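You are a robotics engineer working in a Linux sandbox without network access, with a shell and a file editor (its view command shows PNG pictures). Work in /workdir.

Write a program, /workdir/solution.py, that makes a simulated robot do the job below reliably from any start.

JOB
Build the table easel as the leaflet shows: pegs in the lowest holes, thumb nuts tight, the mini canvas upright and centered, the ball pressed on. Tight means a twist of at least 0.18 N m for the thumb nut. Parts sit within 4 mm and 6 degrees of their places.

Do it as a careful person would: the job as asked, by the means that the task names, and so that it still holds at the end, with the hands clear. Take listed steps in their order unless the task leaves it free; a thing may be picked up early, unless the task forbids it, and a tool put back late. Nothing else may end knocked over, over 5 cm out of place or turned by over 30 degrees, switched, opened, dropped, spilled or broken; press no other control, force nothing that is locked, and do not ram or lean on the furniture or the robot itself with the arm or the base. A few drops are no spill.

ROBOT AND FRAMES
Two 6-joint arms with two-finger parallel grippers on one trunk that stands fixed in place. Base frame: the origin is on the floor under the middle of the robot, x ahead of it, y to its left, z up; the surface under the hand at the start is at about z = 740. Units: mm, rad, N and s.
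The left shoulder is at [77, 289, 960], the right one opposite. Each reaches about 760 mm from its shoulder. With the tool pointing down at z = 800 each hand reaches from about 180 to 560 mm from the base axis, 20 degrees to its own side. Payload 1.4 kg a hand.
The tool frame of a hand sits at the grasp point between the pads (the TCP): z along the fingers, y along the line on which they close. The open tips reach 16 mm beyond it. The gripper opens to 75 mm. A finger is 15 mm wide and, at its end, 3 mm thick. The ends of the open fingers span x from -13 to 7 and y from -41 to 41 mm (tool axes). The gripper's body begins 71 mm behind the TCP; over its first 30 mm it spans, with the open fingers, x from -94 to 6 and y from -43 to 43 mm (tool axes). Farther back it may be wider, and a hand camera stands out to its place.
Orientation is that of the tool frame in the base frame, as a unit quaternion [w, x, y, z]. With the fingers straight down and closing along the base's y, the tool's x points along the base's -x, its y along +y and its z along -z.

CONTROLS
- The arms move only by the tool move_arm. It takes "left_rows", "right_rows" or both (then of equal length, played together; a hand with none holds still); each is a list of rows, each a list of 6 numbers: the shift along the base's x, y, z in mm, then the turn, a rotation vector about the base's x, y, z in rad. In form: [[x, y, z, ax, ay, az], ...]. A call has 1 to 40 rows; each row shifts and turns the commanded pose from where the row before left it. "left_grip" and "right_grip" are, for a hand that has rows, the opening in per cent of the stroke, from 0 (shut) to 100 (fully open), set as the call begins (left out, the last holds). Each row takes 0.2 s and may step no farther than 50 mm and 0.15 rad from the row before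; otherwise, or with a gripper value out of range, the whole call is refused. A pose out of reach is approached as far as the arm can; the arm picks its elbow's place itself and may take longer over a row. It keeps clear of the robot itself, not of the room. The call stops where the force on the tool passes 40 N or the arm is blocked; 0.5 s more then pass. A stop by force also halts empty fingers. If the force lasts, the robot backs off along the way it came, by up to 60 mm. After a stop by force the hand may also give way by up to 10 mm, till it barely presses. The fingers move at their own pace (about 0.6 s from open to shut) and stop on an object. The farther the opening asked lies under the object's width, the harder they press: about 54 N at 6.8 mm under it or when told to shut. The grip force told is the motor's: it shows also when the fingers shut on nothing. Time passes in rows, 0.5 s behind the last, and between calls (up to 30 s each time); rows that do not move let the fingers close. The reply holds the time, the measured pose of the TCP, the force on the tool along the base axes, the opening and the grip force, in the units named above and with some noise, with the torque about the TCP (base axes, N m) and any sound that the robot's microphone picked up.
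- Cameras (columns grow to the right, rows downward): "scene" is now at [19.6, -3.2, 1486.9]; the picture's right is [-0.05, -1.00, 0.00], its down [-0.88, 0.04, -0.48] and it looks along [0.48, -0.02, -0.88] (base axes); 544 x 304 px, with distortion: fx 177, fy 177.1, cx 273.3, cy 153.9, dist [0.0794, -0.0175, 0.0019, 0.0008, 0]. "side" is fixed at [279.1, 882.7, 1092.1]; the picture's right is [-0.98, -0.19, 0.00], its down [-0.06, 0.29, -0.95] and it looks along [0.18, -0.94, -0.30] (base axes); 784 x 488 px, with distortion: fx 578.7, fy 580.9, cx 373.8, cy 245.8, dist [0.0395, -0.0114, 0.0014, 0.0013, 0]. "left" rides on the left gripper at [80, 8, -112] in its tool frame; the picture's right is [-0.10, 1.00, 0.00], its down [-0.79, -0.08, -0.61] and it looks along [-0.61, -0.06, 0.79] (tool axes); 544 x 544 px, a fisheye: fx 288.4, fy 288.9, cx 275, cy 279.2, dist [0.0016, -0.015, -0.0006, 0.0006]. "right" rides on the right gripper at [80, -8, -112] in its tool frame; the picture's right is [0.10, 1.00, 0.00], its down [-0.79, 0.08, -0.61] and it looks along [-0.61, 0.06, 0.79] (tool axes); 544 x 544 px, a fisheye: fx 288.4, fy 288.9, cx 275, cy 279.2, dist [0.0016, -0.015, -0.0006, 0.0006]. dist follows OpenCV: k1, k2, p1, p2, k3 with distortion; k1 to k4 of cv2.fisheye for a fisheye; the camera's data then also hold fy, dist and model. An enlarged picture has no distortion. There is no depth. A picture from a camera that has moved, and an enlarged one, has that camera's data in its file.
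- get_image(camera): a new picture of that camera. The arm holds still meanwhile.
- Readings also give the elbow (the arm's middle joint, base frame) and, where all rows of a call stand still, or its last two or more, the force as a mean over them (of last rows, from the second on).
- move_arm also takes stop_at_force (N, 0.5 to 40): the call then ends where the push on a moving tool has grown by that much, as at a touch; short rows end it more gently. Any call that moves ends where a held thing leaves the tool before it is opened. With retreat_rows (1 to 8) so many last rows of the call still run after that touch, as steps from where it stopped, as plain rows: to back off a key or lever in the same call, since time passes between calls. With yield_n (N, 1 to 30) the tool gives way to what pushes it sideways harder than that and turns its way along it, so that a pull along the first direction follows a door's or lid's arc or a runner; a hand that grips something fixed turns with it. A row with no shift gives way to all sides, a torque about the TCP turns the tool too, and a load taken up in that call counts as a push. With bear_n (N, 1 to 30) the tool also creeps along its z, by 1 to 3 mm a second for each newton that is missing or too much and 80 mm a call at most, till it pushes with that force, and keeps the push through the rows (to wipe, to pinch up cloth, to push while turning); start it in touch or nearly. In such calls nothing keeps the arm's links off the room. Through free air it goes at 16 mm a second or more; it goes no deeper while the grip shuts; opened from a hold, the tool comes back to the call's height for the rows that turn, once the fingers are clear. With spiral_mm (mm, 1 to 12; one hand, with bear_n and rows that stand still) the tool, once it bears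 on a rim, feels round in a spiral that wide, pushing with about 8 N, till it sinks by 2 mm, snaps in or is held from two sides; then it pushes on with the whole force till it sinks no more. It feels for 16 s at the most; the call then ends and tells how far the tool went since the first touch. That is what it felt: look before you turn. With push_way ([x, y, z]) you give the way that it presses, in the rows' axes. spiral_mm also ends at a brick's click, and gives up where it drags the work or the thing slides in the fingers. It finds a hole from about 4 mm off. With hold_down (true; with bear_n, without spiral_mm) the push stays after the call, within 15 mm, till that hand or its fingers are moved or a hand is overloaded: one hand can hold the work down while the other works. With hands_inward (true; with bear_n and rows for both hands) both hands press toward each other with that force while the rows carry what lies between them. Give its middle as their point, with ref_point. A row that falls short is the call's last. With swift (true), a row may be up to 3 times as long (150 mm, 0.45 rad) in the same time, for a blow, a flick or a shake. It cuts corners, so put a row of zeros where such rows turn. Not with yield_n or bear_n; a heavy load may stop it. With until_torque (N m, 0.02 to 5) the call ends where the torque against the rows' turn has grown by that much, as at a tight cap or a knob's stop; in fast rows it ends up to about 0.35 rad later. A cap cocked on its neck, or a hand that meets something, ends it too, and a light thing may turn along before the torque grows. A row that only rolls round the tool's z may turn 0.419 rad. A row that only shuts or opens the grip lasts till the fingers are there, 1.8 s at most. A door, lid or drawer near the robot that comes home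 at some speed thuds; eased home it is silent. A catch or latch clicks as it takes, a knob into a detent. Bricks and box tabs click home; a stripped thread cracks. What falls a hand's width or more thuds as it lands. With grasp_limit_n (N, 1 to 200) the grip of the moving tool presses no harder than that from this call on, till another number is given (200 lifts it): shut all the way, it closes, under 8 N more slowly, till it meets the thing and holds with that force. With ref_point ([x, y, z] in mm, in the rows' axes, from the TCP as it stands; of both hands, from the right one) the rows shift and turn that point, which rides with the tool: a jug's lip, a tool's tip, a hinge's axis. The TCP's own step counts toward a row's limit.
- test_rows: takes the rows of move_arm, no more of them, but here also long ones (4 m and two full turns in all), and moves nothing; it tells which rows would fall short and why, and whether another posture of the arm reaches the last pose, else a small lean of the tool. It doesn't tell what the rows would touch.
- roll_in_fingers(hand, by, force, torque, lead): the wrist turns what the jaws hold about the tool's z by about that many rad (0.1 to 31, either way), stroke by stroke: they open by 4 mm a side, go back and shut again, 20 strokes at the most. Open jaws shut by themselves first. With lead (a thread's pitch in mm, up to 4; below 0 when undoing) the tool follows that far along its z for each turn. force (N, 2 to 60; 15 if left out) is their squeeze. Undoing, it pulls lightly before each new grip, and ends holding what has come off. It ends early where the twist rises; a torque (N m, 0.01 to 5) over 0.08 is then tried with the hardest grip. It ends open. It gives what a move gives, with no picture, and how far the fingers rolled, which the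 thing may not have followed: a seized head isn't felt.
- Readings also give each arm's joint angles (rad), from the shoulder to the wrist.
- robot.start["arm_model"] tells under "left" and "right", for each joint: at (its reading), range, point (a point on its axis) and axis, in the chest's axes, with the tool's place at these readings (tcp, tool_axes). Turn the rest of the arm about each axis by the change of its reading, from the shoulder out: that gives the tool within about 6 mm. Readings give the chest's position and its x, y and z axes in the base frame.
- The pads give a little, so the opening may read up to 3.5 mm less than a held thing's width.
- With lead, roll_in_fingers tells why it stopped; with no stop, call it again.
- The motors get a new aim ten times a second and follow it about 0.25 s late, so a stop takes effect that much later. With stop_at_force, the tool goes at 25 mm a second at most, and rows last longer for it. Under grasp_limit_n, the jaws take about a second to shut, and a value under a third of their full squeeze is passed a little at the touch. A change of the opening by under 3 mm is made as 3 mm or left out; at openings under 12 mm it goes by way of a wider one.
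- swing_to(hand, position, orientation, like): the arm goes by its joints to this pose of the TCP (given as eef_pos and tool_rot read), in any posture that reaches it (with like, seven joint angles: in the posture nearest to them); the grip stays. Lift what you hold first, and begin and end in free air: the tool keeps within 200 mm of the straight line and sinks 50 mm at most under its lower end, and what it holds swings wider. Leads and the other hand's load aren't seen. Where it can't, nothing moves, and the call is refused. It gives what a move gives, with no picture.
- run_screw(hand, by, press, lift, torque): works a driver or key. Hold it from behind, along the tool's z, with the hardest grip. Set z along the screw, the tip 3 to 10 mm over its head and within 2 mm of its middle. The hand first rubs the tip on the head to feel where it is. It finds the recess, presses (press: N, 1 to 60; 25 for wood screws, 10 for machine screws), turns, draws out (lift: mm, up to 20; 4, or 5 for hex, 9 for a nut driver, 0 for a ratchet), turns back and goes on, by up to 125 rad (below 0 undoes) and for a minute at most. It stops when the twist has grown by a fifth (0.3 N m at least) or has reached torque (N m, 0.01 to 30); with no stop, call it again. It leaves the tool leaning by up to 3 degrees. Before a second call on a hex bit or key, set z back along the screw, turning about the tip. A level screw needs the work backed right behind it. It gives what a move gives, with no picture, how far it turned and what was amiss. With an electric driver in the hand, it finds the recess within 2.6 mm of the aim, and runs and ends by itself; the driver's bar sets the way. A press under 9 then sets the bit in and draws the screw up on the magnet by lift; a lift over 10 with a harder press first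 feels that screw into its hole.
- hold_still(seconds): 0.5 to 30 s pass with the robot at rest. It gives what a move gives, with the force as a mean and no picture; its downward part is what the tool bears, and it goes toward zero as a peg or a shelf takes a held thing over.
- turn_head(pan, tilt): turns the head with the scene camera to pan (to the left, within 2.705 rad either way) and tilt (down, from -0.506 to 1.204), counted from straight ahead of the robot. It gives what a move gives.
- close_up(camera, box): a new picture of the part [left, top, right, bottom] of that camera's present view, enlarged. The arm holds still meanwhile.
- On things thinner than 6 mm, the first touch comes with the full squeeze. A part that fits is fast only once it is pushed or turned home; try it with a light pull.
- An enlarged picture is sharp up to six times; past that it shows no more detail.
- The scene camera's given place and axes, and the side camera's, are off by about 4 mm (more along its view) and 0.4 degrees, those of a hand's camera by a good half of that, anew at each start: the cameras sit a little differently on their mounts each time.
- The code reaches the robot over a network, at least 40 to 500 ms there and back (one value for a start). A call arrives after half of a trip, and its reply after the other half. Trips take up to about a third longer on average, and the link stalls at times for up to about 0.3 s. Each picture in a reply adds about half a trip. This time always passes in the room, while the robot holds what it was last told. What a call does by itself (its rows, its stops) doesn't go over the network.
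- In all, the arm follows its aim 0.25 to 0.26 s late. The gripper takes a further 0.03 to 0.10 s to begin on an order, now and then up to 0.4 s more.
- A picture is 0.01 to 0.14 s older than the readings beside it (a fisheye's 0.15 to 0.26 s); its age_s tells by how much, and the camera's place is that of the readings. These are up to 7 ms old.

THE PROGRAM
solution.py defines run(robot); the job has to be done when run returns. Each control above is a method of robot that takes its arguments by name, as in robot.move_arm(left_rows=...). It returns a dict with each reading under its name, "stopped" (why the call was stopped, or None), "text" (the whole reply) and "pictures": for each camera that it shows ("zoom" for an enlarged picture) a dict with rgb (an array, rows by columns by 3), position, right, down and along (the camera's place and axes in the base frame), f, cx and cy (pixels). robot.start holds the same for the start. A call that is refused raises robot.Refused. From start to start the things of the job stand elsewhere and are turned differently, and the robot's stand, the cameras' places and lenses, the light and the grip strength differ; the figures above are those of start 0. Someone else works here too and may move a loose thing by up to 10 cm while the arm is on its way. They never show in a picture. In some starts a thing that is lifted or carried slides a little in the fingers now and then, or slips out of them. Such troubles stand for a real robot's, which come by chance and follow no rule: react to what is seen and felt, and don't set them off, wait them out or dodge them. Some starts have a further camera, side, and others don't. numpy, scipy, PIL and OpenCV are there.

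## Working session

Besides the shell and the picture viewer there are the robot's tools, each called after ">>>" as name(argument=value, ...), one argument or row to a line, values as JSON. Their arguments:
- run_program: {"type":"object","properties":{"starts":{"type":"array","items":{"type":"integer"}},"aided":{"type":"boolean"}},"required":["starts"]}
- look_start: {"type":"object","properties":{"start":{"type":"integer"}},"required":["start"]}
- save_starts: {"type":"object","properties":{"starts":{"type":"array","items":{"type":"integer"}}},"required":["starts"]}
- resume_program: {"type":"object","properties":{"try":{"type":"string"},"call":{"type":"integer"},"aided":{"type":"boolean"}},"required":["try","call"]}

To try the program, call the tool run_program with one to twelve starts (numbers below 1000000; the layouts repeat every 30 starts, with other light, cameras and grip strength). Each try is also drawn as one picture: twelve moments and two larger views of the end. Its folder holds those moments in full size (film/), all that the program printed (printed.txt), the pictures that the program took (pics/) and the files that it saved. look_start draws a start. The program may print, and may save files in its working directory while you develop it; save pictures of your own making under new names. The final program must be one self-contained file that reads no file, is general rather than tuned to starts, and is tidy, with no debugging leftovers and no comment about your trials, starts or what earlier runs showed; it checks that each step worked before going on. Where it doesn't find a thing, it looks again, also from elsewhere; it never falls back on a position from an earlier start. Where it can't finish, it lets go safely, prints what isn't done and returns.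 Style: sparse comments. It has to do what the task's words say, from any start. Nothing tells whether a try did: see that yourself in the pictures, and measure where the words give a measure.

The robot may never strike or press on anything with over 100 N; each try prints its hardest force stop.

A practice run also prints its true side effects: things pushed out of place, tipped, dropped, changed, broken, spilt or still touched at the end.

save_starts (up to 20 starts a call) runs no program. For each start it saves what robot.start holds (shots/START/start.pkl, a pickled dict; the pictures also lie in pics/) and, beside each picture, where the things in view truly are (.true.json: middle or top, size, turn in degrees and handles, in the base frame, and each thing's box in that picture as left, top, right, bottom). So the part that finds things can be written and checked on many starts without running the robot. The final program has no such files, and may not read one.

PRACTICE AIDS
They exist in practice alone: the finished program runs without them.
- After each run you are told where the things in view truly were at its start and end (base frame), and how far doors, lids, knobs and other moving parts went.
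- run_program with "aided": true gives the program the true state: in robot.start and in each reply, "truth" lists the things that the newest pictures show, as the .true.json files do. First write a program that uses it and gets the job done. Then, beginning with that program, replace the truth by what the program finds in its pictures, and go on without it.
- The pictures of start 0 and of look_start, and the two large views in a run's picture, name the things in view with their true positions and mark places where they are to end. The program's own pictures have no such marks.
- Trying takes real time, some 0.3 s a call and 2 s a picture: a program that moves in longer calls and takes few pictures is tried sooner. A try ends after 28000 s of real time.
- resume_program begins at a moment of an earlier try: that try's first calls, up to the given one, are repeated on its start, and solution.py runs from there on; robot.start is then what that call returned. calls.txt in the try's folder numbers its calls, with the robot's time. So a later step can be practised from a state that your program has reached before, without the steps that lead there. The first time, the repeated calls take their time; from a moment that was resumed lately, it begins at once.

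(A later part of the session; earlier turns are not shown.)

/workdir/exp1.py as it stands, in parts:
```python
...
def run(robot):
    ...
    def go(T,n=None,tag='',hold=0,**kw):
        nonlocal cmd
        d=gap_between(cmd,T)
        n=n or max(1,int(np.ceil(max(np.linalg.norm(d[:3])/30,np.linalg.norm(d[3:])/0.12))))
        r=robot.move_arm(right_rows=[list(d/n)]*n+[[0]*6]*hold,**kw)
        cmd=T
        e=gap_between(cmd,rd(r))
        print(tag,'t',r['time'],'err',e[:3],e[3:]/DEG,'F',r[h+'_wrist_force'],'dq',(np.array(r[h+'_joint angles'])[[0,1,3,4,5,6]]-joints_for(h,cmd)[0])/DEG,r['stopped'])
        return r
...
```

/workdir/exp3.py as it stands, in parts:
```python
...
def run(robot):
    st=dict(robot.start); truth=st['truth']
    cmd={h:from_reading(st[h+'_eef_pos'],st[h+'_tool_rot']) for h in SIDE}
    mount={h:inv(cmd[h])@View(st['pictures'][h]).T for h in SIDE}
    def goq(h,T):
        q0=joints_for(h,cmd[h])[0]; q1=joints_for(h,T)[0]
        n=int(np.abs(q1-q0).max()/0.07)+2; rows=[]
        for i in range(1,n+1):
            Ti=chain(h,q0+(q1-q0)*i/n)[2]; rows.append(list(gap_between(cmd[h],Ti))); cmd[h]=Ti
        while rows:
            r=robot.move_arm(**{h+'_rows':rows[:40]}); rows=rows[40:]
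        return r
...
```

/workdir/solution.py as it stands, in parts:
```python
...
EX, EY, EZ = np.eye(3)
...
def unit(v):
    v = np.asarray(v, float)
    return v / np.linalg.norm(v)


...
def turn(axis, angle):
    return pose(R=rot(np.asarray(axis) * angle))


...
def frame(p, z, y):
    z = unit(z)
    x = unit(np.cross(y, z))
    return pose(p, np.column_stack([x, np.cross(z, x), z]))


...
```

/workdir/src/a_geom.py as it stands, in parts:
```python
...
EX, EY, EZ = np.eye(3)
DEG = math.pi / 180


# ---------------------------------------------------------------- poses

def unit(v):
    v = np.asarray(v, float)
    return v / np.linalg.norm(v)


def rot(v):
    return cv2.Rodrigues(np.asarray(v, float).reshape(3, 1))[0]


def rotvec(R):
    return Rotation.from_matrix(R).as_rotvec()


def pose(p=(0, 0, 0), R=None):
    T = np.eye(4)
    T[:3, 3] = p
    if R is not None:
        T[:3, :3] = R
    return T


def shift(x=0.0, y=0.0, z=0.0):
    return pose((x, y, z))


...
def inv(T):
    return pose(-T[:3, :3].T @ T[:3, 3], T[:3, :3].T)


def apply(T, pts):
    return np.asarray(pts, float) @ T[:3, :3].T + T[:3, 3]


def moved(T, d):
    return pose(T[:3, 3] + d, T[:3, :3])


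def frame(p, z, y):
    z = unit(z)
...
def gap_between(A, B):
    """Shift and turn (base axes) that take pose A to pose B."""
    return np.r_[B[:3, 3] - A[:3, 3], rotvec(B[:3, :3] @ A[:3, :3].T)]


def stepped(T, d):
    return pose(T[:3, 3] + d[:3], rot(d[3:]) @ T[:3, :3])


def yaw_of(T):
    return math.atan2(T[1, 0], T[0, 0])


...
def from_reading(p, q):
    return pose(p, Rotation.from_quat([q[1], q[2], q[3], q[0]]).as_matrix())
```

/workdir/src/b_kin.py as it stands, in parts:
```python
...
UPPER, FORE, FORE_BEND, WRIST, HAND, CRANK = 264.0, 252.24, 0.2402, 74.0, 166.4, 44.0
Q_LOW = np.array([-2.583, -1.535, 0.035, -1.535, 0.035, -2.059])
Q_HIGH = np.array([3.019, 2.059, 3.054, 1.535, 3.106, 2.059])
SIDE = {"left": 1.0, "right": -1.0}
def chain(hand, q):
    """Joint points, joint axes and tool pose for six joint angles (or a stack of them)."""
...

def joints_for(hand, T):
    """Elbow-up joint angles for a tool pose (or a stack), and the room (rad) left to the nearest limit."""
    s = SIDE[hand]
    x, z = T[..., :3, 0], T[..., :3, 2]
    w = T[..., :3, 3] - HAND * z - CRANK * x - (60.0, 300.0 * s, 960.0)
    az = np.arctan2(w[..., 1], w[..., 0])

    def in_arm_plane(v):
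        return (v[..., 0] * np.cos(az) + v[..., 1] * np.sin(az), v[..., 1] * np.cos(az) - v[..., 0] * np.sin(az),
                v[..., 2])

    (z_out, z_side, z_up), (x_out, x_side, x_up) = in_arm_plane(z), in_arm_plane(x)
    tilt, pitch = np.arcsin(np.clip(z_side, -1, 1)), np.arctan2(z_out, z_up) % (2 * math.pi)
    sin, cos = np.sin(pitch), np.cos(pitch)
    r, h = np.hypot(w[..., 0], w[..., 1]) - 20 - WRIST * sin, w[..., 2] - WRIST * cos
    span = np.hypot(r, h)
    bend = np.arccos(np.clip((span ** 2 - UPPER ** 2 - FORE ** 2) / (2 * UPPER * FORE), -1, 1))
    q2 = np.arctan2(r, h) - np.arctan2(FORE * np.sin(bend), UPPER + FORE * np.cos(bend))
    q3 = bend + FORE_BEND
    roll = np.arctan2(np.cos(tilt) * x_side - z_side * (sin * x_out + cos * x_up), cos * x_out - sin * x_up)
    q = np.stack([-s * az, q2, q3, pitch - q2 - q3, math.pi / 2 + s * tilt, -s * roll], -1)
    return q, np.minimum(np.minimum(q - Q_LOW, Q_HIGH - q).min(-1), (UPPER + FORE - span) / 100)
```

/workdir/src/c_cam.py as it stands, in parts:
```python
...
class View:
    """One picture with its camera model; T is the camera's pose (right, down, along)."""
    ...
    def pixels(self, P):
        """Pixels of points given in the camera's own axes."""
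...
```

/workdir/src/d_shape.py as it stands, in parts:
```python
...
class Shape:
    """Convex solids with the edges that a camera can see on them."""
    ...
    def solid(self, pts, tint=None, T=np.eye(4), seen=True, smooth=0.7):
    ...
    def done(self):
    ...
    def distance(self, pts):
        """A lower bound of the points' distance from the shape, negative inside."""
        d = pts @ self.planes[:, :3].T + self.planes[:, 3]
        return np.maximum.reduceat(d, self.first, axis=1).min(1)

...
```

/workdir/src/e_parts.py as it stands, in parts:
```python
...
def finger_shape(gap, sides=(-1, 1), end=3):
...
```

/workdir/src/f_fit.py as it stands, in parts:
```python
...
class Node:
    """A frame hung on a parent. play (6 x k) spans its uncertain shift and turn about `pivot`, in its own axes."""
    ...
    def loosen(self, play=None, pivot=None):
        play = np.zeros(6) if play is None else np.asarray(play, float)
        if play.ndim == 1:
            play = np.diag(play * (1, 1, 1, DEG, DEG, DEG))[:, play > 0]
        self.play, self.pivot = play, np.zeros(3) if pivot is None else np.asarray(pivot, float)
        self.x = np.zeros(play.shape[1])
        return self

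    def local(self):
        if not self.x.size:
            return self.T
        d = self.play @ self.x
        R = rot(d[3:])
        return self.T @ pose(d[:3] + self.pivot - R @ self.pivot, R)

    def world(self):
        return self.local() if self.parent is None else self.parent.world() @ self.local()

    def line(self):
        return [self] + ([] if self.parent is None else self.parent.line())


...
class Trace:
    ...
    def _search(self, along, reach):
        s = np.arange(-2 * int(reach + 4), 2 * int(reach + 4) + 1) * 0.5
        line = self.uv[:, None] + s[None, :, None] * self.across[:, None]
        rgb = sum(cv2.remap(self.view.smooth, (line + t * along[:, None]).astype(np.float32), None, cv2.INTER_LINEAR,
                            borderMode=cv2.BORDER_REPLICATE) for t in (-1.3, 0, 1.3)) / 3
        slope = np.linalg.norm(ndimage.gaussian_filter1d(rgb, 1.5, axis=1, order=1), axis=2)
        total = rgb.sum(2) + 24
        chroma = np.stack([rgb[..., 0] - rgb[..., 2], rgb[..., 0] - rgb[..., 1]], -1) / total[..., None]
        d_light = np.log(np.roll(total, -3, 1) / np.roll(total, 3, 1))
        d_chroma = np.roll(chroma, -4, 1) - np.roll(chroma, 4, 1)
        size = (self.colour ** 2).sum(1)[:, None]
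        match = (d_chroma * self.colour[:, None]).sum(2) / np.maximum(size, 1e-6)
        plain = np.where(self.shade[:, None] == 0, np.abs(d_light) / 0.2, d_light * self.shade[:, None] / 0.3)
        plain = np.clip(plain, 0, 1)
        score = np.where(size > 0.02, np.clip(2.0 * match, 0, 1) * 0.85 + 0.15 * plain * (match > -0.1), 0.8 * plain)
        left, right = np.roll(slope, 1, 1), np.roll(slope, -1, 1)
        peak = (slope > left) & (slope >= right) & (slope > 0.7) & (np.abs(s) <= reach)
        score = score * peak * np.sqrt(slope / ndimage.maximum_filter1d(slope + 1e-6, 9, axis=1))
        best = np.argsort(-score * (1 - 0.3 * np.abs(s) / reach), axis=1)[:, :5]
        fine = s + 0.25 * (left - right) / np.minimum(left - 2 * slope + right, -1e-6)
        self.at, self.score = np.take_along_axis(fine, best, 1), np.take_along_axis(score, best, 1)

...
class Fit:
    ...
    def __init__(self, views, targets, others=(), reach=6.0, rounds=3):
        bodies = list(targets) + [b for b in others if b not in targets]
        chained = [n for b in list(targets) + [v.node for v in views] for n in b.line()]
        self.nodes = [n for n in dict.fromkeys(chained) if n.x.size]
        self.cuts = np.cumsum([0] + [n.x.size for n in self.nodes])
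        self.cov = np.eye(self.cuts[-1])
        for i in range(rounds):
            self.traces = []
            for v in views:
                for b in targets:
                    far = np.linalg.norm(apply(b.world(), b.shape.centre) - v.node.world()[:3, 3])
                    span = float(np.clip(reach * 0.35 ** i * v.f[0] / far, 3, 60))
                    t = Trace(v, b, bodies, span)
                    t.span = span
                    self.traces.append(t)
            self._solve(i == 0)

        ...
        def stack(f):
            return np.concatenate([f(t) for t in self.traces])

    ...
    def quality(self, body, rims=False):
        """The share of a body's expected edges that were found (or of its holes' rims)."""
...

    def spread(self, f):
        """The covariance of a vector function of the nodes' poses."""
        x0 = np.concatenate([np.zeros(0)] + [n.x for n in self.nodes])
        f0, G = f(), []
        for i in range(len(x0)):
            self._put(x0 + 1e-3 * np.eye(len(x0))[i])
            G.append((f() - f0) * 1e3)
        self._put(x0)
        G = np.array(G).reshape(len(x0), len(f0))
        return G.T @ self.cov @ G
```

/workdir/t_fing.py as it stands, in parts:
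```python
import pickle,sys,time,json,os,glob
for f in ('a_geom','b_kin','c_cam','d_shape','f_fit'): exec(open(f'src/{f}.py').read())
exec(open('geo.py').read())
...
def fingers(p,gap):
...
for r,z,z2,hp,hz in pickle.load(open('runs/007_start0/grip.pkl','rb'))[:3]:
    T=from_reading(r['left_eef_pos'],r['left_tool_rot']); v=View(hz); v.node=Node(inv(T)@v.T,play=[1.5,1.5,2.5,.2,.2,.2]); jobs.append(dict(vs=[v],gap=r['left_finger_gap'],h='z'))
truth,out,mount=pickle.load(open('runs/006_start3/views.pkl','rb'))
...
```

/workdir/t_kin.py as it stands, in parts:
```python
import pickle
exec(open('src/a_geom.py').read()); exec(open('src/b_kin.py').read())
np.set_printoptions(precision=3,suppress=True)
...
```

```bash
cd /workdir && python - <<'E'
s=open('src/a_geom.py').read()
s=s.replace('''    return np.r_[B[:3, 3] - A[:3, 3], rotvec(B[:3, :3] @ A[:3, :3].T)]
''','''    turned = B[..., :3, :3] @ np.swapaxes(A[..., :3, :3], -1, -2)
    return np.concatenate([B[..., :3, 3] - A[..., :3, 3], rotvec(turned)], -1)
''')
s=s.replace('''def apply(T, pts):
    return np.asarray(pts, float) @ T[:3, :3].T + T[:3, 3]
''','''def apply(T, pts):
    origin = T[:3, 3] if T.ndim == 2 else T[..., None, :3, 3]
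    return np.asarray(pts, float) @ np.swapaxes(T[..., :3, :3], -1, -2) + origin
''')
s=s.replace('''def moved(T, d):
    return pose(T[:3, 3] + d, T[:3, :3])
''','''def moved(T, d):
    T = np.array(T, float)
    T[..., :3, 3] += d
    return T
''')
s=s.replace('''def yaw_of(T):''','''def line(A, B, n):
    d = gap_between(A, B)
    return np.array([stepped(A, d * i / n) for i in range(n + 1)])


def yaw_of(T):''')
s=s.replace("DEG = math.pi / 180\n","DEG = math.pi / 180\nMM_DEG = np.array([1, 1, 1, DEG, DEG, DEG])\nnorm = np.linalg.norm\n")
s=s.replace("np.linalg.norm(v)","norm(v)")
open('src/a_geom.py','w').write(s)
for f in ('c_cam','d_shape','f_fit'):
    s=open(f'src/{f}.py').read().replace('np.linalg.norm(','norm(')
    if f=='f_fit':
        s=s.replace("play * (1, 1, 1, DEG, DEG, DEG)","play * MM_DEG")
        s=s.replace('''    def line(self):
        return [self] + ([] if self.parent is None else self.parent.line())
''','''    def ancestry(self):
        return [self] + ([] if self.parent is None else self.parent.ancestry())

    def put(self, T, parent=None, play=None):
        self.T, self.parent = np.array(T, float), parent
        return self.loosen(play, None if self.shape is None else self.shape.centre)
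''').replace("b.line()","b.ancestry()").replace("line = self.uv[:, None]","path = self.uv[:, None]").replace("(line + t *","(path + t *")
        s=s.replace('''    def spread(self, f):''','''    def own_cov(self, node):
        a = self.cuts[self.nodes.index(node)]
        return self.cov[a:a + node.x.size, a:a + node.x.size]

    def keep(self, node):
        """Makes the fitted pose, and what is left of its uncertainty, the node's new starting point."""
        play = node.play @ np.linalg.cholesky(self.own_cov(node))
        node.T = node.local()
        node.loosen(play, node.pivot)

    def spread(self, f):''')
    open(f'src/{f}.py','w').write(s)
E
cat > src/g_arm.py <<'E'


# ---------------------------------------------------------------- an arm and the errors of its readings

# Shift and turn of the arm's foot and of its tool, joint offsets, and joint sag per N m.
ERROR_MEAN = np.r_[np.zeros(18), np.array([0, 0.03, 0.02, 0.33, 1.1, 0]) * DEG]
ERROR_SPREAD = np.r_[(12, 6, 6, 1, 1.5, 1.5) * MM_DEG, (1.3, 1.3, 1.3, 0.3, 0.3, 1) * MM_DEG,
                     np.array([1.3, 1, 0.7, 4.5, 1.3, 1.3, 0, 0.03, 0.04, 0.12, 0.25, 0]) * DEG]
SCATTER = np.diag(((0.6, 0.6, 0.6, 0.12, 0.12, 0.15) * MM_DEG) ** 2)
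BACKLASH = 0.11 * DEG
LINK_WEIGHTS = np.array([14.4, 9.6, 4.6, 3.9, 6.9])
PARKED = np.array([-0.7, 0, 1.5, 1.4, 1.57, 0])
STILL = [0.0] * 6


def weight_torques(hand, q):
    P, A, T = chain(hand, q)
    centres = np.concatenate([(P[..., 1:4, :] + P[..., 2:5, :]) / 2, P[..., 4:5, :], apply(T, [(-40, 0, -80)])], -2)
    carried = np.triu(np.ones((6, 5)), -1) * LINK_WEIGHTS
    lever = (carried @ centres - carried.sum(1)[:, None] * P) / 1000
    return lever[..., 0] * A[..., 1] - lever[..., 1] * A[..., 0]


class Arm:
    """Moves one arm in true coordinates; its error model is learnt from what its camera sees."""

    def __init__(self, robot, hand):
        self.robot, self.hand = robot, hand
        self.x, self.cov, self.sightings = np.zeros(24), np.eye(24), []
        self.foot, self.tip, self.offset, self.sag = self._unpack(self.x)
        self.bias, self.bias_at, self.slack, self.q_read = np.zeros(6), np.zeros(6), 0.0, None
        self.tool, self.held = Node(np.eye(4)), None
        self.fingers = Node(np.eye(4), self.tool)
        self.take(robot.start)
        self.full_view = View(robot.start["pictures"][hand])
        self.told_mount = inv(self.read) @ self.full_view.T
        self.lens = self.full_view.node = Node(self.told_mount, self.tool, play=[1.5, 1.5, 2.5, 0.25, 0.25, 0.25])
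        self.lens.loosen(self.lens.play)

    def _unpack(self, x):
        p, root = ERROR_MEAN + ERROR_SPREAD * x, shift(60, 300 * SIDE[self.hand], 960)
        return root @ pose(p[:3], rot(p[3:6])) @ inv(root), pose(p[6:9], rot(p[9:12])), p[12:18], p[18:]

    def model(self, q_read, x):
        foot, tip, offset, sag = self._unpack(x)
        return foot @ chain(self.hand, q_read + offset + sag * weight_torques(self.hand, q_read))[2] @ tip

    def slopes(self, q_read):
        T = self.model(q_read, self.x)
        return np.stack([gap_between(T, self.model(q_read, self.x + 1e-3 * e)) * 1e3 for e in np.eye(24)], -1)

    def links(self, q):
        P, A, T = chain(self.hand, q)
        return apply(self.foot, P), A @ self.foot[:3, :3].T, self.foot @ T @ self.tip

    def joints(self, T):
        """True joint angles for true tool poses, and the room left to the limits."""
        q, room = joints_for(self.hand, inv(self.foot) @ T @ inv(self.tip), self.offset)
        return q, room

    def _bias(self, q):
        return self.bias * math.exp(-((q - self.bias_at) ** 2).sum() / 0.5)

    def _locate(self):
        self.q = self.q_read + self.offset + self.sag * weight_torques(self.hand, self.q_read)
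        self.q[0] += self.slack
        self.T = stepped(self.links(self.q)[2], self._bias(self.q))
        self.tool.put(self.T)

    def _read_at(self, T):
        q = joints_for(self.hand, T)[0]
        if self.q_read is not None:
            self.slack = float(np.clip(self.slack - (q[0] - self.q_read[0]), -BACKLASH, BACKLASH))
        self.read, self.q_read = T, q
        self._locate()

    def take(self, reply):
        self._read_at(from_reading(reply[self.hand + "_eef_pos"], reply[self.hand + "_tool_rot"]))
        self.gap, self.stopped = reply[self.hand + "_finger_gap"], reply["stopped"]
        self.force = np.array(reply.get(self.hand + "_mean force", reply[self.hand + "_wrist_force"]))
        self.fingers.shape = finger_shape(self.gap)
        return reply

    def snap(self, points=None):
        """A picture from the hand, enlarged around the given points; the tool is left loose for fitting."""
        if points is None:
            view = View(self.robot.get_image(camera=self.hand)["pictures"][self.hand])
        else:
            box = self.full_view.box_around(apply(inv(self.lens.world()), points))
            view = View(self.robot.close_up(camera=self.hand, box=box)["pictures"]["zoom"])
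        seen_from = view.T if points is None else None
        if seen_from is not None:
            self._read_at(seen_from @ inv(self.told_mount))
        told = self.read @ self.told_mount
        view.node = Node(pose(R=told[:3, :3].T @ view.T[:3, :3]), self.lens)
        self.loosen()
        return view

    def loosen(self):
        J, own = self.slopes(self._q_taut()), np.kron(np.eye(2), self.T[:3, :3].T)
        self.tool.put(self.T, play=own @ np.linalg.cholesky(J @ self.cov @ J.T + 2 * SCATTER))

    def _q_taut(self):
        return self.q_read + self.slack * np.eye(6)[0]

    def learn(self, fit, lasting=True):
        """Takes over the tool pose found by a fit, and refines the error model with it."""
        T, tool = self.tool.world(), self.tool
        if lasting:
            inverse = np.linalg.inv(fit.own_cov(tool))
            spread = np.linalg.inv(inverse - 0.98 * np.eye(6))
            play = np.kron(np.eye(2), tool.T[:3, :3]) @ tool.play
            weight = np.linalg.inv(np.linalg.cholesky(play @ spread @ play.T + SCATTER))
            self.sightings.append((self._q_taut(), stepped(tool.T, play @ spread @ inverse @ tool.x), weight))
            self._refit()
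        self.bias = np.zeros(6)
        self._locate()
        self.bias, self.bias_at = gap_between(self.T, T), self.q
        self._locate()

    def _refit(self):
        q, seen, weight = (np.array(v) for v in zip(*self.sightings))
        for _ in range(3):
            r = (weight @ gap_between(self.model(q, self.x), seen)[..., None])[..., 0]
            trust = 1 / np.sqrt(1 + (r ** 2).sum(1) / 30)
            trust[-1] = max(trust[-1], len(q) < 4)
            J, r = (weight @ self.slopes(q) * trust[:, None, None]).reshape(-1, 24), (r * trust[:, None]).ravel()
            self.cov = np.linalg.inv(J.T @ J + np.eye(24))
            self.x = self.x + self.cov @ (J.T @ r - self.x)
        self.foot, self.tip, self.offset, self.sag = self._unpack(self.x)

    def _rows(self, qs):
        q_read = qs - self.offset - self.sag * weight_torques(self.hand, qs - self.offset)
        slack, last = self.slack, self.q[0]
        for q, row in zip(qs, q_read):
            slack, last = float(np.clip(slack - 2 * (q[0] - last), -BACKLASH, BACKLASH)), q[0]
            row[0] -= slack
        poses = np.concatenate([self.read[None], chain(self.hand, q_read)[2]])
        rows = []
        for d in gap_between(poses[:-1], poses[1:]):
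            n = int(max(norm(d[:3]) / 45, norm(d[3:]) / 0.14)) + 1
            rows += [list(d / n)] * n
        return rows

    def play(self, rows, gap=None, **options):
        if gap is not None:
            options[self.hand + "_grip"] = float(np.clip(gap / 0.75, 0, 100))
        for i in range(0, len(rows), 40):
            reply = self.take(self.robot.move_arm(**{self.hand + "_rows": rows[i:i + 40]}, **options))
            if self.stopped:
                break
        return reply

    def follow(self, corners, gap=None):
        qs, last = [], self.q
        for q in corners:
            n = int(np.abs(q - last).max() / 0.07) + 2
            ease = np.linspace(0, 1, n + 1)[1:]
            qs += [last + (q - last) * (0.5 * t + 0.5 * t * t * (3 - 2 * t)) for t in ease] + [q]
            last = q
        return self.play(self._rows(np.array(qs)) + [STILL], gap)

    def slide(self, T, step=12.0, rest=2, **options):
        """A straight move to the true pose T."""
        d = gap_between(self.T, T)
        poses = line(self.T, T, int(max(norm(d[:3]), 300 * norm(d[3:])) / step) + 1)[1:]
        poses = np.array([stepped(P, -self._bias(q)) for P, q in zip(poses, self.joints(poses)[0])])
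        return self.play(self._rows(self.joints(poses)[0]) + [STILL] * rest, **options)

    def settle(self, T, within=0.35, tries=5):
        for _ in range(tries):
            d = gap_between(self.T, T)
            if norm(d[:3]) < within and norm(d[3:]) < within * DEG:
                break
            self.slide(T)

    def set_gap(self, gap, **options):
        return self.play([STILL] * 4, gap, **options)
E
python - <<'E'
s=open('/workdir/src/b_kin.py').read()
s=s.replace("def joints_for(hand, T):","def joints_for(hand, T, offset=0.0):")
s=s.replace("    return q, np.minimum(np.minimum(q - Q_LOW, Q_HIGH - q).min(-1), (UPPER + FORE - span) / 100)",
"    room = np.minimum(q - offset - Q_LOW, Q_HIGH - q + offset).min(-1)\n    return q, np.minimum(room, (UPPER + FORE - span) / 100)")
open('/workdir/src/b_kin.py','w').write(s)
import pickle,numpy as np
truth,out,mount=pickle.load(open('/workdir/runs/006_start3/views.pkl','rb'))
o=out[0]; print(o.keys())
for p in o['pics']: print({k:(v if k!='rgb' else v.shape) for k,v in p.items()})
E
cat exp3.py | tail -30
```

```text
dict_keys(['hand', 'name', 'r', 'pics'])
{'position': array([ 498.6, -105. ,  955.5]), 'right': array([-0.9608, -0.2023, -0.1894]), 'down': array([-0.2471,  0.3161,  0.916 ]), 'along': array([-0.1255,  0.9269, -0.3536]), 'f': 288.4, 'cx': 275.0, 'cy': 279.2, 'fy': 288.9, 'dist': array([ 0.0016, -0.015 , -0.0006,  0.0006]), 'model': 'fisheye', 'age_s': 0.236, 'rgb': (544, 544, 3)}
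{'position': array([ 498.6, -105. ,  955.5]), 'right': array([-0.9608, -0.2023, -0.1894]), 'down': array([-0.2471,  0.3161,  0.916 ]), 'along': array([-0.1255,  0.9269, -0.3536]), 'f': 456.3, 'cx': 267.9, 'cy': 484.3, 'age_s': 0.249, 'rgb': (544, 544, 3)}
            Ti=chain(h,q0+(q1-q0)*i/n)[2]; rows.append(list(gap_between(cmd[h],Ti))); cmd[h]=Ti
        while rows:
            r=robot.move_arm(**{h+'_rows':rows[:40]}); rows=rows[40:]
        return r
    rng=np.random.default_rng(1); out=[]
    home={h:chain(h,np.array([-0.7,0,1.5,1.4,1.57,0]))[2] for h in SIDE}
    for h in SIDE: goq(h,home[h])
    plan=[('right','easel base',6,230),('right','canvas ledge',2,200),('right','cross rail',1,190),('right','canvas clamp',3,190),('right','thumb nut',2,190),('right','ledge peg',2,190),('right','mast ball',2,190),('left','easel base',6,230),('left','easel upright',3,190),('left','easel mast',2,220)]
    last='right'
    for h,name,n,d in plan:
        if h!=last: goq(last,home[last]); last=h
        t=[t for t in truth if t['name']==name][0]; c=np.array(t['centre'])
        for i in range(n):
            for _ in range(20000):
                w=unit(np.r_[rng.normal(size=2)*.8,1]); dd=d+rng.uniform(20,90)
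                C=frame(c+dd*w,-w,rng.normal(size=3))@turn(EX,rng.uniform(.25,.4)*-1)
                T=C@inv(mount[h]); q,room=joints_for(h,T)
                P=chain(h,q)[0]
                if room>.1 and T[2,3]>(930 if T[1,3]>150 and T[0,3]>430 else 860) and P[4,2]>930 and T[0,3]<620 and T[2,2]<-.5: break
            else: print('none',name); continue
            hi=moved(cmd[h],EZ*max(0,950-cmd[h][2,3]))
            if joints_for(h,hi)[1]>0: goq(h,hi)
            r=goq(h,T); r=robot.hold_still(seconds=0.5)
            v=View(st['pictures'][h]); v.T=from_reading(r[h+'_eef_pos'],r[h+'_tool_rot'])@mount[h]
            pics=[]
            if name=='easel base': pics.append(robot.get_image(camera=h)['pictures'][h])
            m=v.project(c); k=np.clip(288*max(t['size'])/2/dd+25,45,130)
            pics.append(robot.close_up(camera=h,box=[int(x) for x in np.r_[m-k,m+k]])['pictures']['zoom'])
            out.append(dict(hand=h,name=name,r={k:v for k,v in r.items() if k!='pictures'},pics=pics))
    pickle.dump((truth,out,mount),open('views.pkl','wb'))
```

```bash
cd /workdir && python - <<'E'
s=open('src/g_arm.py').read()
a=s.index("        seen_from = view.T"); b=s.index("        self.loosen()\n        return view")
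s=s[:a]+"        self._read_at(view.T @ inv(self.told_mount))\n        view.node = self.lens\n"+s[b:]
s=s.replace("        self.lens.loosen(self.lens.play)\n","")
s=s.replace('''        q, room = joints_for(self.hand, inv(self.foot) @ T @ inv(self.tip), self.offset)
        return q, room
''','''        return joints_for(self.hand, inv(self.foot) @ T @ inv(self.tip), self.offset)
''')
open('src/g_arm.py','w').write(s)
s=open('src/c_cam.py').read()
s+='''
    def box_around(self, P, least=50):
        """A square part of the picture that holds points given in the camera's own axes."""
        uv = np.clip(self.pixels(P), 0, (self.w, self.h))
        half = min(max(least, (uv.max(0) - uv.min(0)).max() / 2), min(self.w, self.h) / 2)
        middle = np.clip((uv.max(0) + uv.min(0)) / 2, half, (self.w - half, self.h - half))
        return [int(v) for v in np.r_[middle - half, middle + half]]
'''
open('src/c_cam.py','w').write(s)
E
cat > src/h_plan.py <<'E'


# ---------------------------------------------------------------- room to move

FAR = 45.0
PLATFORM = Node(np.eye(4), shape=Shape(BLACK).box((-100, 170), (-440, 440), (790, 860))
                .box((-80, 40), (-50, 50), (860, 1600)).done())
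LIMB_RADII = np.r_[np.full(6, 55.0), np.linspace(52, 42, 7), 38, 38]
BULK_POINTS = np.array([(-44, 0, -130), (-44, 0, -70), (-10, 0, -15), (88, 0, -117), (35, 0, -122)], float)
BULK_RADII = np.array([45.0, 72, 52, 26, 22])


def limb_balls(arm, P, A):
    upper, fore = np.linspace(0, 1, 7)[:6, None], np.linspace(0, 1, 7)[:, None]
    return np.concatenate([P[:, 1:2] * (1 - upper) + P[:, 2:3] * upper, P[:, 2:3] * (1 - fore) + P[:, 3:4] * fore,
                           P[:, 4:5], P[:, 4:5] + 60 * SIDE[arm.hand] * A[:, 4:5]], 1)


def ball_gaps(a, ra, b, rb):
    return (norm(a[:, :, None] - b[:, None], axis=-1) - ra[:, None] - rb).min((1, 2))


def cloud_gaps(points, radii, T, bodies):
    """The least distance between the bodies and a cloud of balls carried along the poses T."""
    best, middle = np.full(len(T), FAR), (points.min(0) + points.max(0)) / 2
    size, centres = (norm(points - middle, axis=1) + radii).max(), apply(T, [middle])[:, 0]
    for body in bodies:
        back, shape = inv(body.world()), body.shape
        c = apply(back, centres)
        near = np.flatnonzero(norm(np.maximum(0, np.maximum(shape.low - c, c - shape.high)), axis=1) < size + FAR)
        if near.size:
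            own = apply(back @ T[near], points)
            boxed = np.maximum(shape.low - own, own - shape.high)
            boxed = np.maximum(np.maximum(boxed[..., 0], boxed[..., 1]), boxed[..., 2]) - radii
            i, j = np.nonzero(boxed < FAR)
            if i.size:
                exact = np.maximum(shape.distance(own[i, j]) - radii[j], boxed[i, j])
                np.minimum.at(best, near[i], exact)
    return best


def table_gaps(points, radii, T):
    return (T[:, 2, :3] @ points.T - radii).min(1) + T[:, 2, 3] - TABLE


def hand_gaps(T, gap, bodies, table=True):
    points = HAND_POINTS + np.outer(HAND_SLIDE * gap, EY)
    best = cloud_gaps(points, HAND_RADII, T, bodies)
    return np.minimum(best, table_gaps(points, HAND_RADII, T)) if table else best


def part_gaps(kind, T, bodies, table=True):
    points = CLOUDS[kind]
    best = cloud_gaps(points, np.zeros(len(points)), T, bodies)
    return np.minimum(best, table_gaps(points, 0, T)) if table else best


class Space:
    """What one arm has to keep clear of, as it is now or with the given opening and load."""

    def __init__(self, arm, other, bodies, gap, load=None):
        self.arm, self.gap, self.load = arm, gap, load
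        self.bodies = [b for b in bodies if b is not arm.held] + [PLATFORM]
        self.other = None
        if other is not None:
            P, A, T = other.links(other.q[None])
            self.other = np.concatenate([limb_balls(other, P, A), apply(T, BULK_POINTS)], 1)

    def limbs(self, q):
        P, A, T = self.arm.links(q)
        balls, bulk = limb_balls(self.arm, P, A), apply(T, BULK_POINTS)
        best = np.minimum((balls[..., 2] - LIMB_RADII).min(1) - TABLE,
                          ball_gaps(bulk, BULK_RADII, balls[:, :10], LIMB_RADII[:10]))
        for body in self.bodies:
            own = apply(inv(body.world()), balls[:, 3:])
            boxed = norm(np.maximum(0, np.maximum(body.shape.low - own, own - body.shape.high)), axis=-1)
            if (boxed - LIMB_RADII[3:]).min() < FAR:
                exact = np.maximum(body.shape.distance(own.reshape(-1, 3)).reshape(boxed.shape), boxed)
                best = np.minimum(best, (exact - LIMB_RADII[3:]).min(1))
        radii = np.r_[LIMB_RADII, BULK_RADII]
        if self.other is not None:
            best = np.minimum(best, ball_gaps(np.concatenate([balls, bulk], 1), radii, self.other, radii) - 15)
        if self.load is not None:
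            points = apply(T @ self.load[1], CLOUDS[self.load[0]][::6])
            best = np.minimum(best, ball_gaps(points, np.zeros(points.shape[1]), balls[:, :13], LIMB_RADII[:13]))
            if self.other is not None:
                best = np.minimum(best, ball_gaps(points, np.zeros(points.shape[1]), self.other, radii) - 15)
        return best

    def gaps(self, q):
        T = self.arm.links(q)[2]
        best = np.minimum(self.limbs(q), hand_gaps(T, self.gap, self.bodies))
        if self.load is not None:
            best = np.minimum(best, part_gaps(self.load[0], T @ self.load[1], self.bodies))
        return best

    def route(self, goal, margin=25.0, effort=400):
        """Corners of a joint path to the goal; the margin shrinks only near its two ends."""
        ends = np.array([self.arm.q, goal])
        spare = self.gaps(ends) - 1.5

        def free(a, b):
            q = a + (b - a) * np.linspace(0, 1, int(np.abs(b - a).max() / 0.03) + 2)[1:, None]
            need = np.minimum(margin, (spare + 70 * norm(q[:, None] - ends, axis=-1)).min(1))
            return all((self.gaps(q[k::4]) >= need[k::4]).all() for k in (2, 0, 1, 3) if k < len(q))

        if free(*ends):
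            return [goal]
        rng = np.random.default_rng(0)
        low, high = Q_LOW + self.arm.offset + 0.08, Q_HIGH + self.arm.offset - 0.08
        low[2] = 0.55
        trees = [[(ends[0], None)], [(ends[1], None)]]
        for i in range(effort):
            side = i % 2
            aim = ends[0] + rng.uniform() * (goal - ends[0]) + rng.normal(size=6) * rng.uniform(0.15, 0.9)
            aim[1] -= 0.25 * rng.uniform()
            aim = np.clip(aim, low, high)
            twig = min(trees[side], key=lambda t: norm(t[0] - aim))
            aim = twig[0] + (aim - twig[0]) * min(1.0, rng.uniform(0.3, 1.5) / norm(aim - twig[0]))
            if not free(twig[0], aim):
                continue
            trees[side].append((aim, twig))
            meet = min(trees[1 - side], key=lambda t: norm(t[0] - aim))
            if free(aim, meet[0]):
                halves = [[], []]
                for half, twig in ((halves[side], trees[side][-1]), (halves[1 - side], meet)):
                    while twig is not None:
                        half.append(twig[0])
                        twig = twig[1]
                corners, path = halves[0][::-1] + halves[1], [0]
                while path[-1] < len(corners) - 1:
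                    at = path[-1]
                    path.append(next(j for j in range(len(corners) - 1, at, -1)
                                     if j == at + 1 or free(corners[at], corners[j])))
                return [corners[j] for j in path[1:]]
        return None
E
cat > src/j_bench.py <<'E'


# ---------------------------------------------------------------- the workbench as the robot knows it

class Trouble(Exception):
    pass


def lying_play(T, across, angle):
    """Play of a thing that can only slide and spin on the table."""
    return np.kron(np.eye(2), T[:3, :3].T)[:, [0, 1, 5]] * (across, across, angle * DEG)


def new_thing(kind, T, across=3.0, angle=2.0):
    thing = Node(T, shape=SHAPES[kind]).put(T, play=lying_play(T, across, angle))
    thing.kind = kind
    return thing


def middle(thing):
    return apply(thing.world(), thing.shape.centre)


class Bench:
    def __init__(self, robot):
        self.robot, self.things, self.fixtures = robot, [], []
        self.arms = [Arm(robot, hand) for hand in SIDE]
        self.rng = np.random.default_rng(1)

    def of_kind(self, kind):
        return [t for t in self.things if t.kind == kind]

    def other(self, arm):
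        return self.arms[1 - self.arms.index(arm)]

    def space(self, arm, gap=None):
        load = None if arm.held is None else (arm.held.kind, arm.held.local())
        return Space(arm, self.other(arm), self.things + self.fixtures, arm.gap if gap is None else gap, load)

    def go(self, arm, q, gap=None, margins=(25, 12, 5)):
        space = self.space(arm, None if gap is None else max(gap, arm.gap))
        for margin in margins:
            corners = space.route(q, margin)
            if corners:
                arm.follow(corners, gap)
                if arm.stopped:
                    raise Trouble(f"the {arm.hand} arm was stopped: {arm.stopped}")
                return
        raise Trouble(f"no free way for the {arm.hand} arm")

    def park(self, arm):
        if np.abs(arm.q - PARKED - arm.offset).max() > 0.1:
            self.go(arm, PARKED + arm.offset)

    def fit(self, arm, views, targets, reach, rounds=3):
        return Fit(views, targets, self.things + [a.fingers for a in self.arms], reach, rounds)

    def in_sight(self, view, things):
        seen = apply(inv(view.node.world()), [middle(t) for t in things])
        return [t for t, p in zip(things, seen) if p[2] > 0.62 * norm(p) and norm(p) < 550]

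    def aim_camera(self, arm):
        fit = Fit([arm.full_view], [arm.fingers], reach=4)
        if fit.quality(arm.fingers) > 0.5:
            fit.keep(arm.lens)
        arm.lens.loosen()

    def viewpoints(self, arm, point, count, near, far):
        """Random joint angles from which the hand's camera sees the point."""
        rng = self.rng
        away = np.c_[rng.normal(size=(count, 2)), np.ones(count)]
        C = np.array([frame(point + unit(w) * rng.uniform(near, far), -w, rng.normal(size=3))
                      @ turn(EX, -rng.uniform(0.25, 0.6)) @ turn(EY, rng.uniform(-0.3, 0.3)) for w in away])
        q, room = arm.joints(C @ inv(arm.lens.T))
        return q[room > 0.15]

    def calibrate(self, arm):
        """Learns the arm's errors by looking at the larger parts from the most telling postures."""
        base = self.of_kind("base")[0]
        marks = [t for t in self.things if t.kind in ("base", "ledge", "rail", "mast", "upright")]
        good = 0
        for _ in range(20):
            mark = base if good < 5 else min(marks, key=lambda t: self.rng.uniform(0, 250) - SIDE[arm.hand] * middle(t)[1])
            q = self.viewpoints(arm, middle(mark), 500, 220, 380)[:60]
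            q = q[self.space(arm).gaps(q) >= FAR] if len(q) else q
            if not len(q):
                continue
            J = arm.slopes(q) / (np.sqrt(np.diag(SCATTER)))[:, None]
            gain = np.linalg.slogdet(np.eye(6) + J @ arm.cov @ np.swapaxes(J, 1, 2))[1]
            self.go(arm, q[np.argmax(gain - 0.6 * np.abs(q - arm.q).max(1))], margins=(FAR - 1, 30))
            view = arm.snap()
            doubt = 4 * math.sqrt(np.trace(arm.tool.play[:3] @ arm.tool.play[:3].T)) + 3
            self.fit(arm, [view], [mark], min(45, 1.5 * doubt), 2)
            seen = self.in_sight(view, self.things)
            fit = self.fit(arm, [view], seen, 7)
            log("calibrate", arm.hand, mark.kind, round(doubt, 1), [(t.kind, round(fit.quality(t), 2)) for t in seen],
                arm.tool.play @ arm.tool.x / MM_DEG)
            if fit.quality(mark) > 0.6:
                for t in seen:
                    if t.x.size and fit.quality(t) > 0.6:
                        fit.keep(t)
                arm.learn(fit)
                good += 1
            for t in seen:
                t.x[:] = 0
            if good == 8:
                return
        if good < 3:
            raise Trouble(f"the {arm.hand} hand's camera can't make out the parts")
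E
cat > dev_head.py <<'E'

import pickle, time, traceback
LOG = open("log.txt", "w")
np.set_printoptions(precision=2, suppress=True, linewidth=200)
def log(*a):
    print(*a, file=LOG, flush=True)
NAMES={'easel base':'base','easel upright':'upright','ledge peg':'peg','canvas ledge':'ledge','cross rail':'rail','thumb nut':'nut','easel mast':'mast','mini canvas':'canvas','canvas clamp':'clamp','mast ball':'ball','canvas holder':'holder','peg holder':'block'}
def truth_pose(t):
    T=pose(t['centre'],rot(EZ*t['yaw']*DEG)@rot(EX*t['tilt']*DEG))
    if t['name']=='mini canvas': return T@turn(EX,-math.pi/2)@shift(0,0,-75)
    if t['name']=='ledge peg': T=T@turn(EX,math.pi)
    return T@shift(0,0,-t['size'][2]/2)
def aided(robot, cls=None):
    b = (cls or Bench)(robot)
    b.things = [new_thing(NAMES[t['name']], truth_pose(t), 1, 1) for t in robot.start['truth'] if t['name'] in NAMES]
    b.of_kind('base')[0].loosen()
    x = b.of_kind('block')[0].T[0, 3] + 340
    b.fixtures = [Node(np.eye(4), shape=Shape(WHITE).solid([(x + a, y, z) for y in (-400, 300) for a, z in ((0, 740), (150, 1010), (250, 740))]).done())]
    for a in b.arms: b.aim_camera(a)
    for a in b.arms: a.follow([PARKED])
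    return b
E
cat > build.sh <<'E'
#!/bin/bash
# build.sh extra.py...  -> solution.py (dev build)
cd /workdir; cat src/[a-y]_*.py dev_head.py "$@" > solution.py; python -m py_compile solution.py && wc -l solution.py
E
chmod +x build.sh
cat > x1.py <<'E'
def run(robot):
    b = aided(robot)
    for a in b.arms:
        t = time.time(); b.calibrate(a); b.park(a); log('time', time.time() - t, time.process_time(), a.x)
    a = b.arms[0]; base = b.of_kind('base')[0]
    # small step response above the base
    T = None
    for k in range(200):
        q = b.viewpoints(a, middle(base), 300, 200, 230); q = q[b.space(a).gaps(q) > 30]
        if len(q): break
    b.go(a, q[0]); T = a.T.copy(); rng = np.random.default_rng(0)
    def seen():
        v = a.snap(); f = b.fit(a, [v], [base], 4); return a.tool.world(), f
    Ts, f = seen(); a.learn(f); T = a.T.copy()
    for i in range(12):
        size = (3, 1, .5)[i % 3]
        T = stepped(T, np.r_[unit(rng.normal(size=3)) * size, rng.normal(size=3) * size * .003])
        log('step', size)
        for k in range(4):
            a.slide(T); log('   read', gap_between(T, a.T) / MM_DEG, a.force)
        Ts, f = seen(); log('   seen', gap_between(T, Ts) / MM_DEG, a.slack / DEG); a._locate()
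E
./build.sh x1.py; python - <<'E'
import json,glob
for s in range(20):
    T=json.load(open(f'/workdir/shots/{s}/pics/000_scene.true.json'))['things']
    print(s,[t['centre'][:2] for t in T if t['name'] in('peg holder','easel base')],end='; ')
E
```

```text
1093 solution.py
0 [[558.0, 5.0], [360.0, -350.0]]; 1 [[551.0, 133.0], [410.0, -300.0]]; 2 [[517.0, 110.0], [360.0, -250.0]]; 3 [[486.0, 133.0], [310.0, -200.0]]; 4 [[564.0, 191.0], [360.0, -150.0]]; 5 [[536.0, 175.0], [360.0, -200.0]]; 6 [[547.0, 183.0], [410.0, -200.0]]; 7 [[488.0, 184.0], [310.0, -200.0]]; 8 [[336.0, 140.0], [260.0, -250.0]]; 9 [[402.0, 237.0], [360.0, -150.0]]; 10 [[433.0, 93.0], [310.0, -300.0]]; 11 [[438.0, 226.0], [260.0, -200.0]]; 12 [[377.0, 220.0], [260.0, -150.0]]; 13 [[476.0, 112.0], [360.0, -300.0]]; 14 [[485.0, 133.0], [310.0, -300.0]]; 15 [[370.0, 235.0], [310.0, -150.0]]; 16 [[504.0, 202.0], [360.0, -200.0]]; 17 [[442.0, 79.0], [310.0, -350.0]]; 18 [[452.0, 204.0], [260.0, -200.0]]; 19 [[454.0, 150.0], [310.0, -250.0]]; 
```

>>> run_program(
  starts=[0,9],
  aided=true,
)

```text
start 0: the program ran to its end; ended at 219 s after 102 calls; force stops 0; side effects: none; picture: runs/009_start0/film.png
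truly, at the start (base frame, mm): easel base middle [558.0, 5.0, 764.0], turned 171.0 degrees; easel upright middle [430.0, 271.0, 748.0], turned 2.0 degrees; ledge peg middle [523.0, -274.0, 747.0], turned -21.0 degrees; easel upright middle [465.0, 286.0, 748.0], turned 0.0 degrees; ledge peg middle [379.0, -59.0, 747.0], turned 47.0 degrees; canvas ledge middle [422.0, -468.0, 750.0], turned 13.0 degrees; cross rail middle [606.0, -391.0, 748.0], turned -120.0 degrees; easel mast middle [350.0, 283.0, 746.0], turned 9.0 degrees; mini canvas middle [553.0, 322.0, 821.0], turned -78.0 degrees; canvas clamp middle [585.0, -148.0, 753.0], turned -62.0 degrees; thumb nut middle [455.0, -226.0, 747.0], turned 110.0 degrees; thumb nut middle [311.0, -239.0, 747.0], turned -123.0 degrees; mast ball middle [330.0, 52.0, 751.0], turned 50.0 degrees; peg holder middle [360.0, -350.0, 755.0], turned -90.0 degrees; canvas holder middle [553.0, 322.0, 755.0], turned -78.0 degrees
truly, at the end (base frame, mm): easel base middle [558.0, 5.0, 764.0], turned 171.0 degrees; easel upright middle [430.0, 271.0, 748.0], turned 2.0 degrees; ledge peg middle [523.0, -274.0, 747.0], turned -21.0 degrees; easel upright middle [465.0, 286.0, 748.0], turned 0.0 degrees; ledge peg middle [379.0, -59.0, 747.0], turned 47.0 degrees; canvas ledge middle [422.0, -468.0, 750.0], turned 13.0 degrees; cross rail middle [606.0, -391.0, 748.0], turned -120.0 degrees; easel mast middle [350.0, 283.0, 746.0], turned 9.0 degrees; mini canvas middle [553.0, 322.0, 821.0], turned -78.0 degrees; canvas clamp middle [585.0, -148.0, 753.0], turned -62.0 degrees; thumb nut middle [455.0, -226.0, 747.0], turned 110.0 degrees; thumb nut middle [311.0, -239.0, 747.0], turned -123.0 degrees; mast ball middle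 [330.0, 52.0, 751.0], turned 50.0 degrees; canvas holder middle [553.0, 322.0, 755.0], turned -78.0 degrees; peg holder middle [360.0, -350.0, 755.0], turned -90.0 degrees; leaflet middle [828.0, -133.0, 873.0], turned -94.0 degrees

start 9: the program ran to its end; ended at 234 s after 102 calls; force stops 0; side effects: none; picture: runs/009_start9/film.png
truly, at the start (base frame, mm): easel base middle [402.0, 237.0, 764.0], turned -124.0 degrees; easel upright middle [498.0, 482.0, 748.0], turned -1.0 degrees; ledge peg middle [312.0, -65.0, 747.0], turned 113.0 degrees; easel upright middle [407.0, 483.0, 748.0], turned 9.0 degrees; ledge peg middle [618.0, -171.0, 747.0], turned -94.0 degrees; canvas ledge middle [430.0, 24.0, 750.0], turned -167.0 degrees; cross rail middle [435.0, -72.0, 748.0], turned 178.0 degrees; easel mast middle [329.0, 561.0, 746.0], turned 1.0 degrees; mini canvas middle [678.0, 510.0, 821.0], turned -118.0 degrees; canvas clamp middle [363.0, -250.0, 753.0], turned -109.0 degrees; thumb nut middle [629.0, 191.0, 747.0], turned -11.0 degrees; thumb nut middle [650.0, -69.0, 747.0], turned -12.0 degrees; mast ball middle [645.0, 244.0, 751.0], turned 34.0 degrees; wine charm box middle [380.0, -590.0, 753.0], turned -82.0 degrees; peg holder middle [360.0, -150.0, 755.0], turned -90.0 degrees; varnish jar middle [380.0, -690.0, 760.0], turned -90.0 degrees
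truly, at the end (base frame, mm): easel base middle [402.0, 237.0, 764.0], turned -124.0 degrees; easel upright middle [498.0, 482.0, 748.0], turned -1.0 degrees; ledge peg middle [312.0, -65.0, 747.0], turned 113.0 degrees; easel upright middle [407.0, 483.0, 748.0], turned 9.0 degrees; ledge peg middle [618.0, -171.0, 747.0], turned -94.0 degrees; canvas ledge middle [430.0, 24.0, 750.0], turned -167.0 degrees; cross rail middle [435.0, -72.0, 748.0], turned 178.0 degrees; easel mast middle [329.0, 561.0, 746.0], turned 1.0 degrees; mini canvas middle [678.0, 510.0, 821.0], turned -118.0 degrees; canvas clamp middle [363.0, -250.0, 753.0], turned -109.0 degrees; thumb nut middle [629.0, 191.0, 747.0], turned -11.0 degrees; thumb nut middle [650.0, -69.0, 747.0], turned -12.0 degrees; mast ball middle [645.0, 244.0, 751.0], turned 34.0 degrees; wine charm box middle [380.0, -590.0, 753.0], turned -82.0 degrees; peg holder middle [360.0, -150.0, 755.0], turned -90.0 degrees; varnish jar middle [380.0, -690.0, 760.0], turned -90.0 degrees
```

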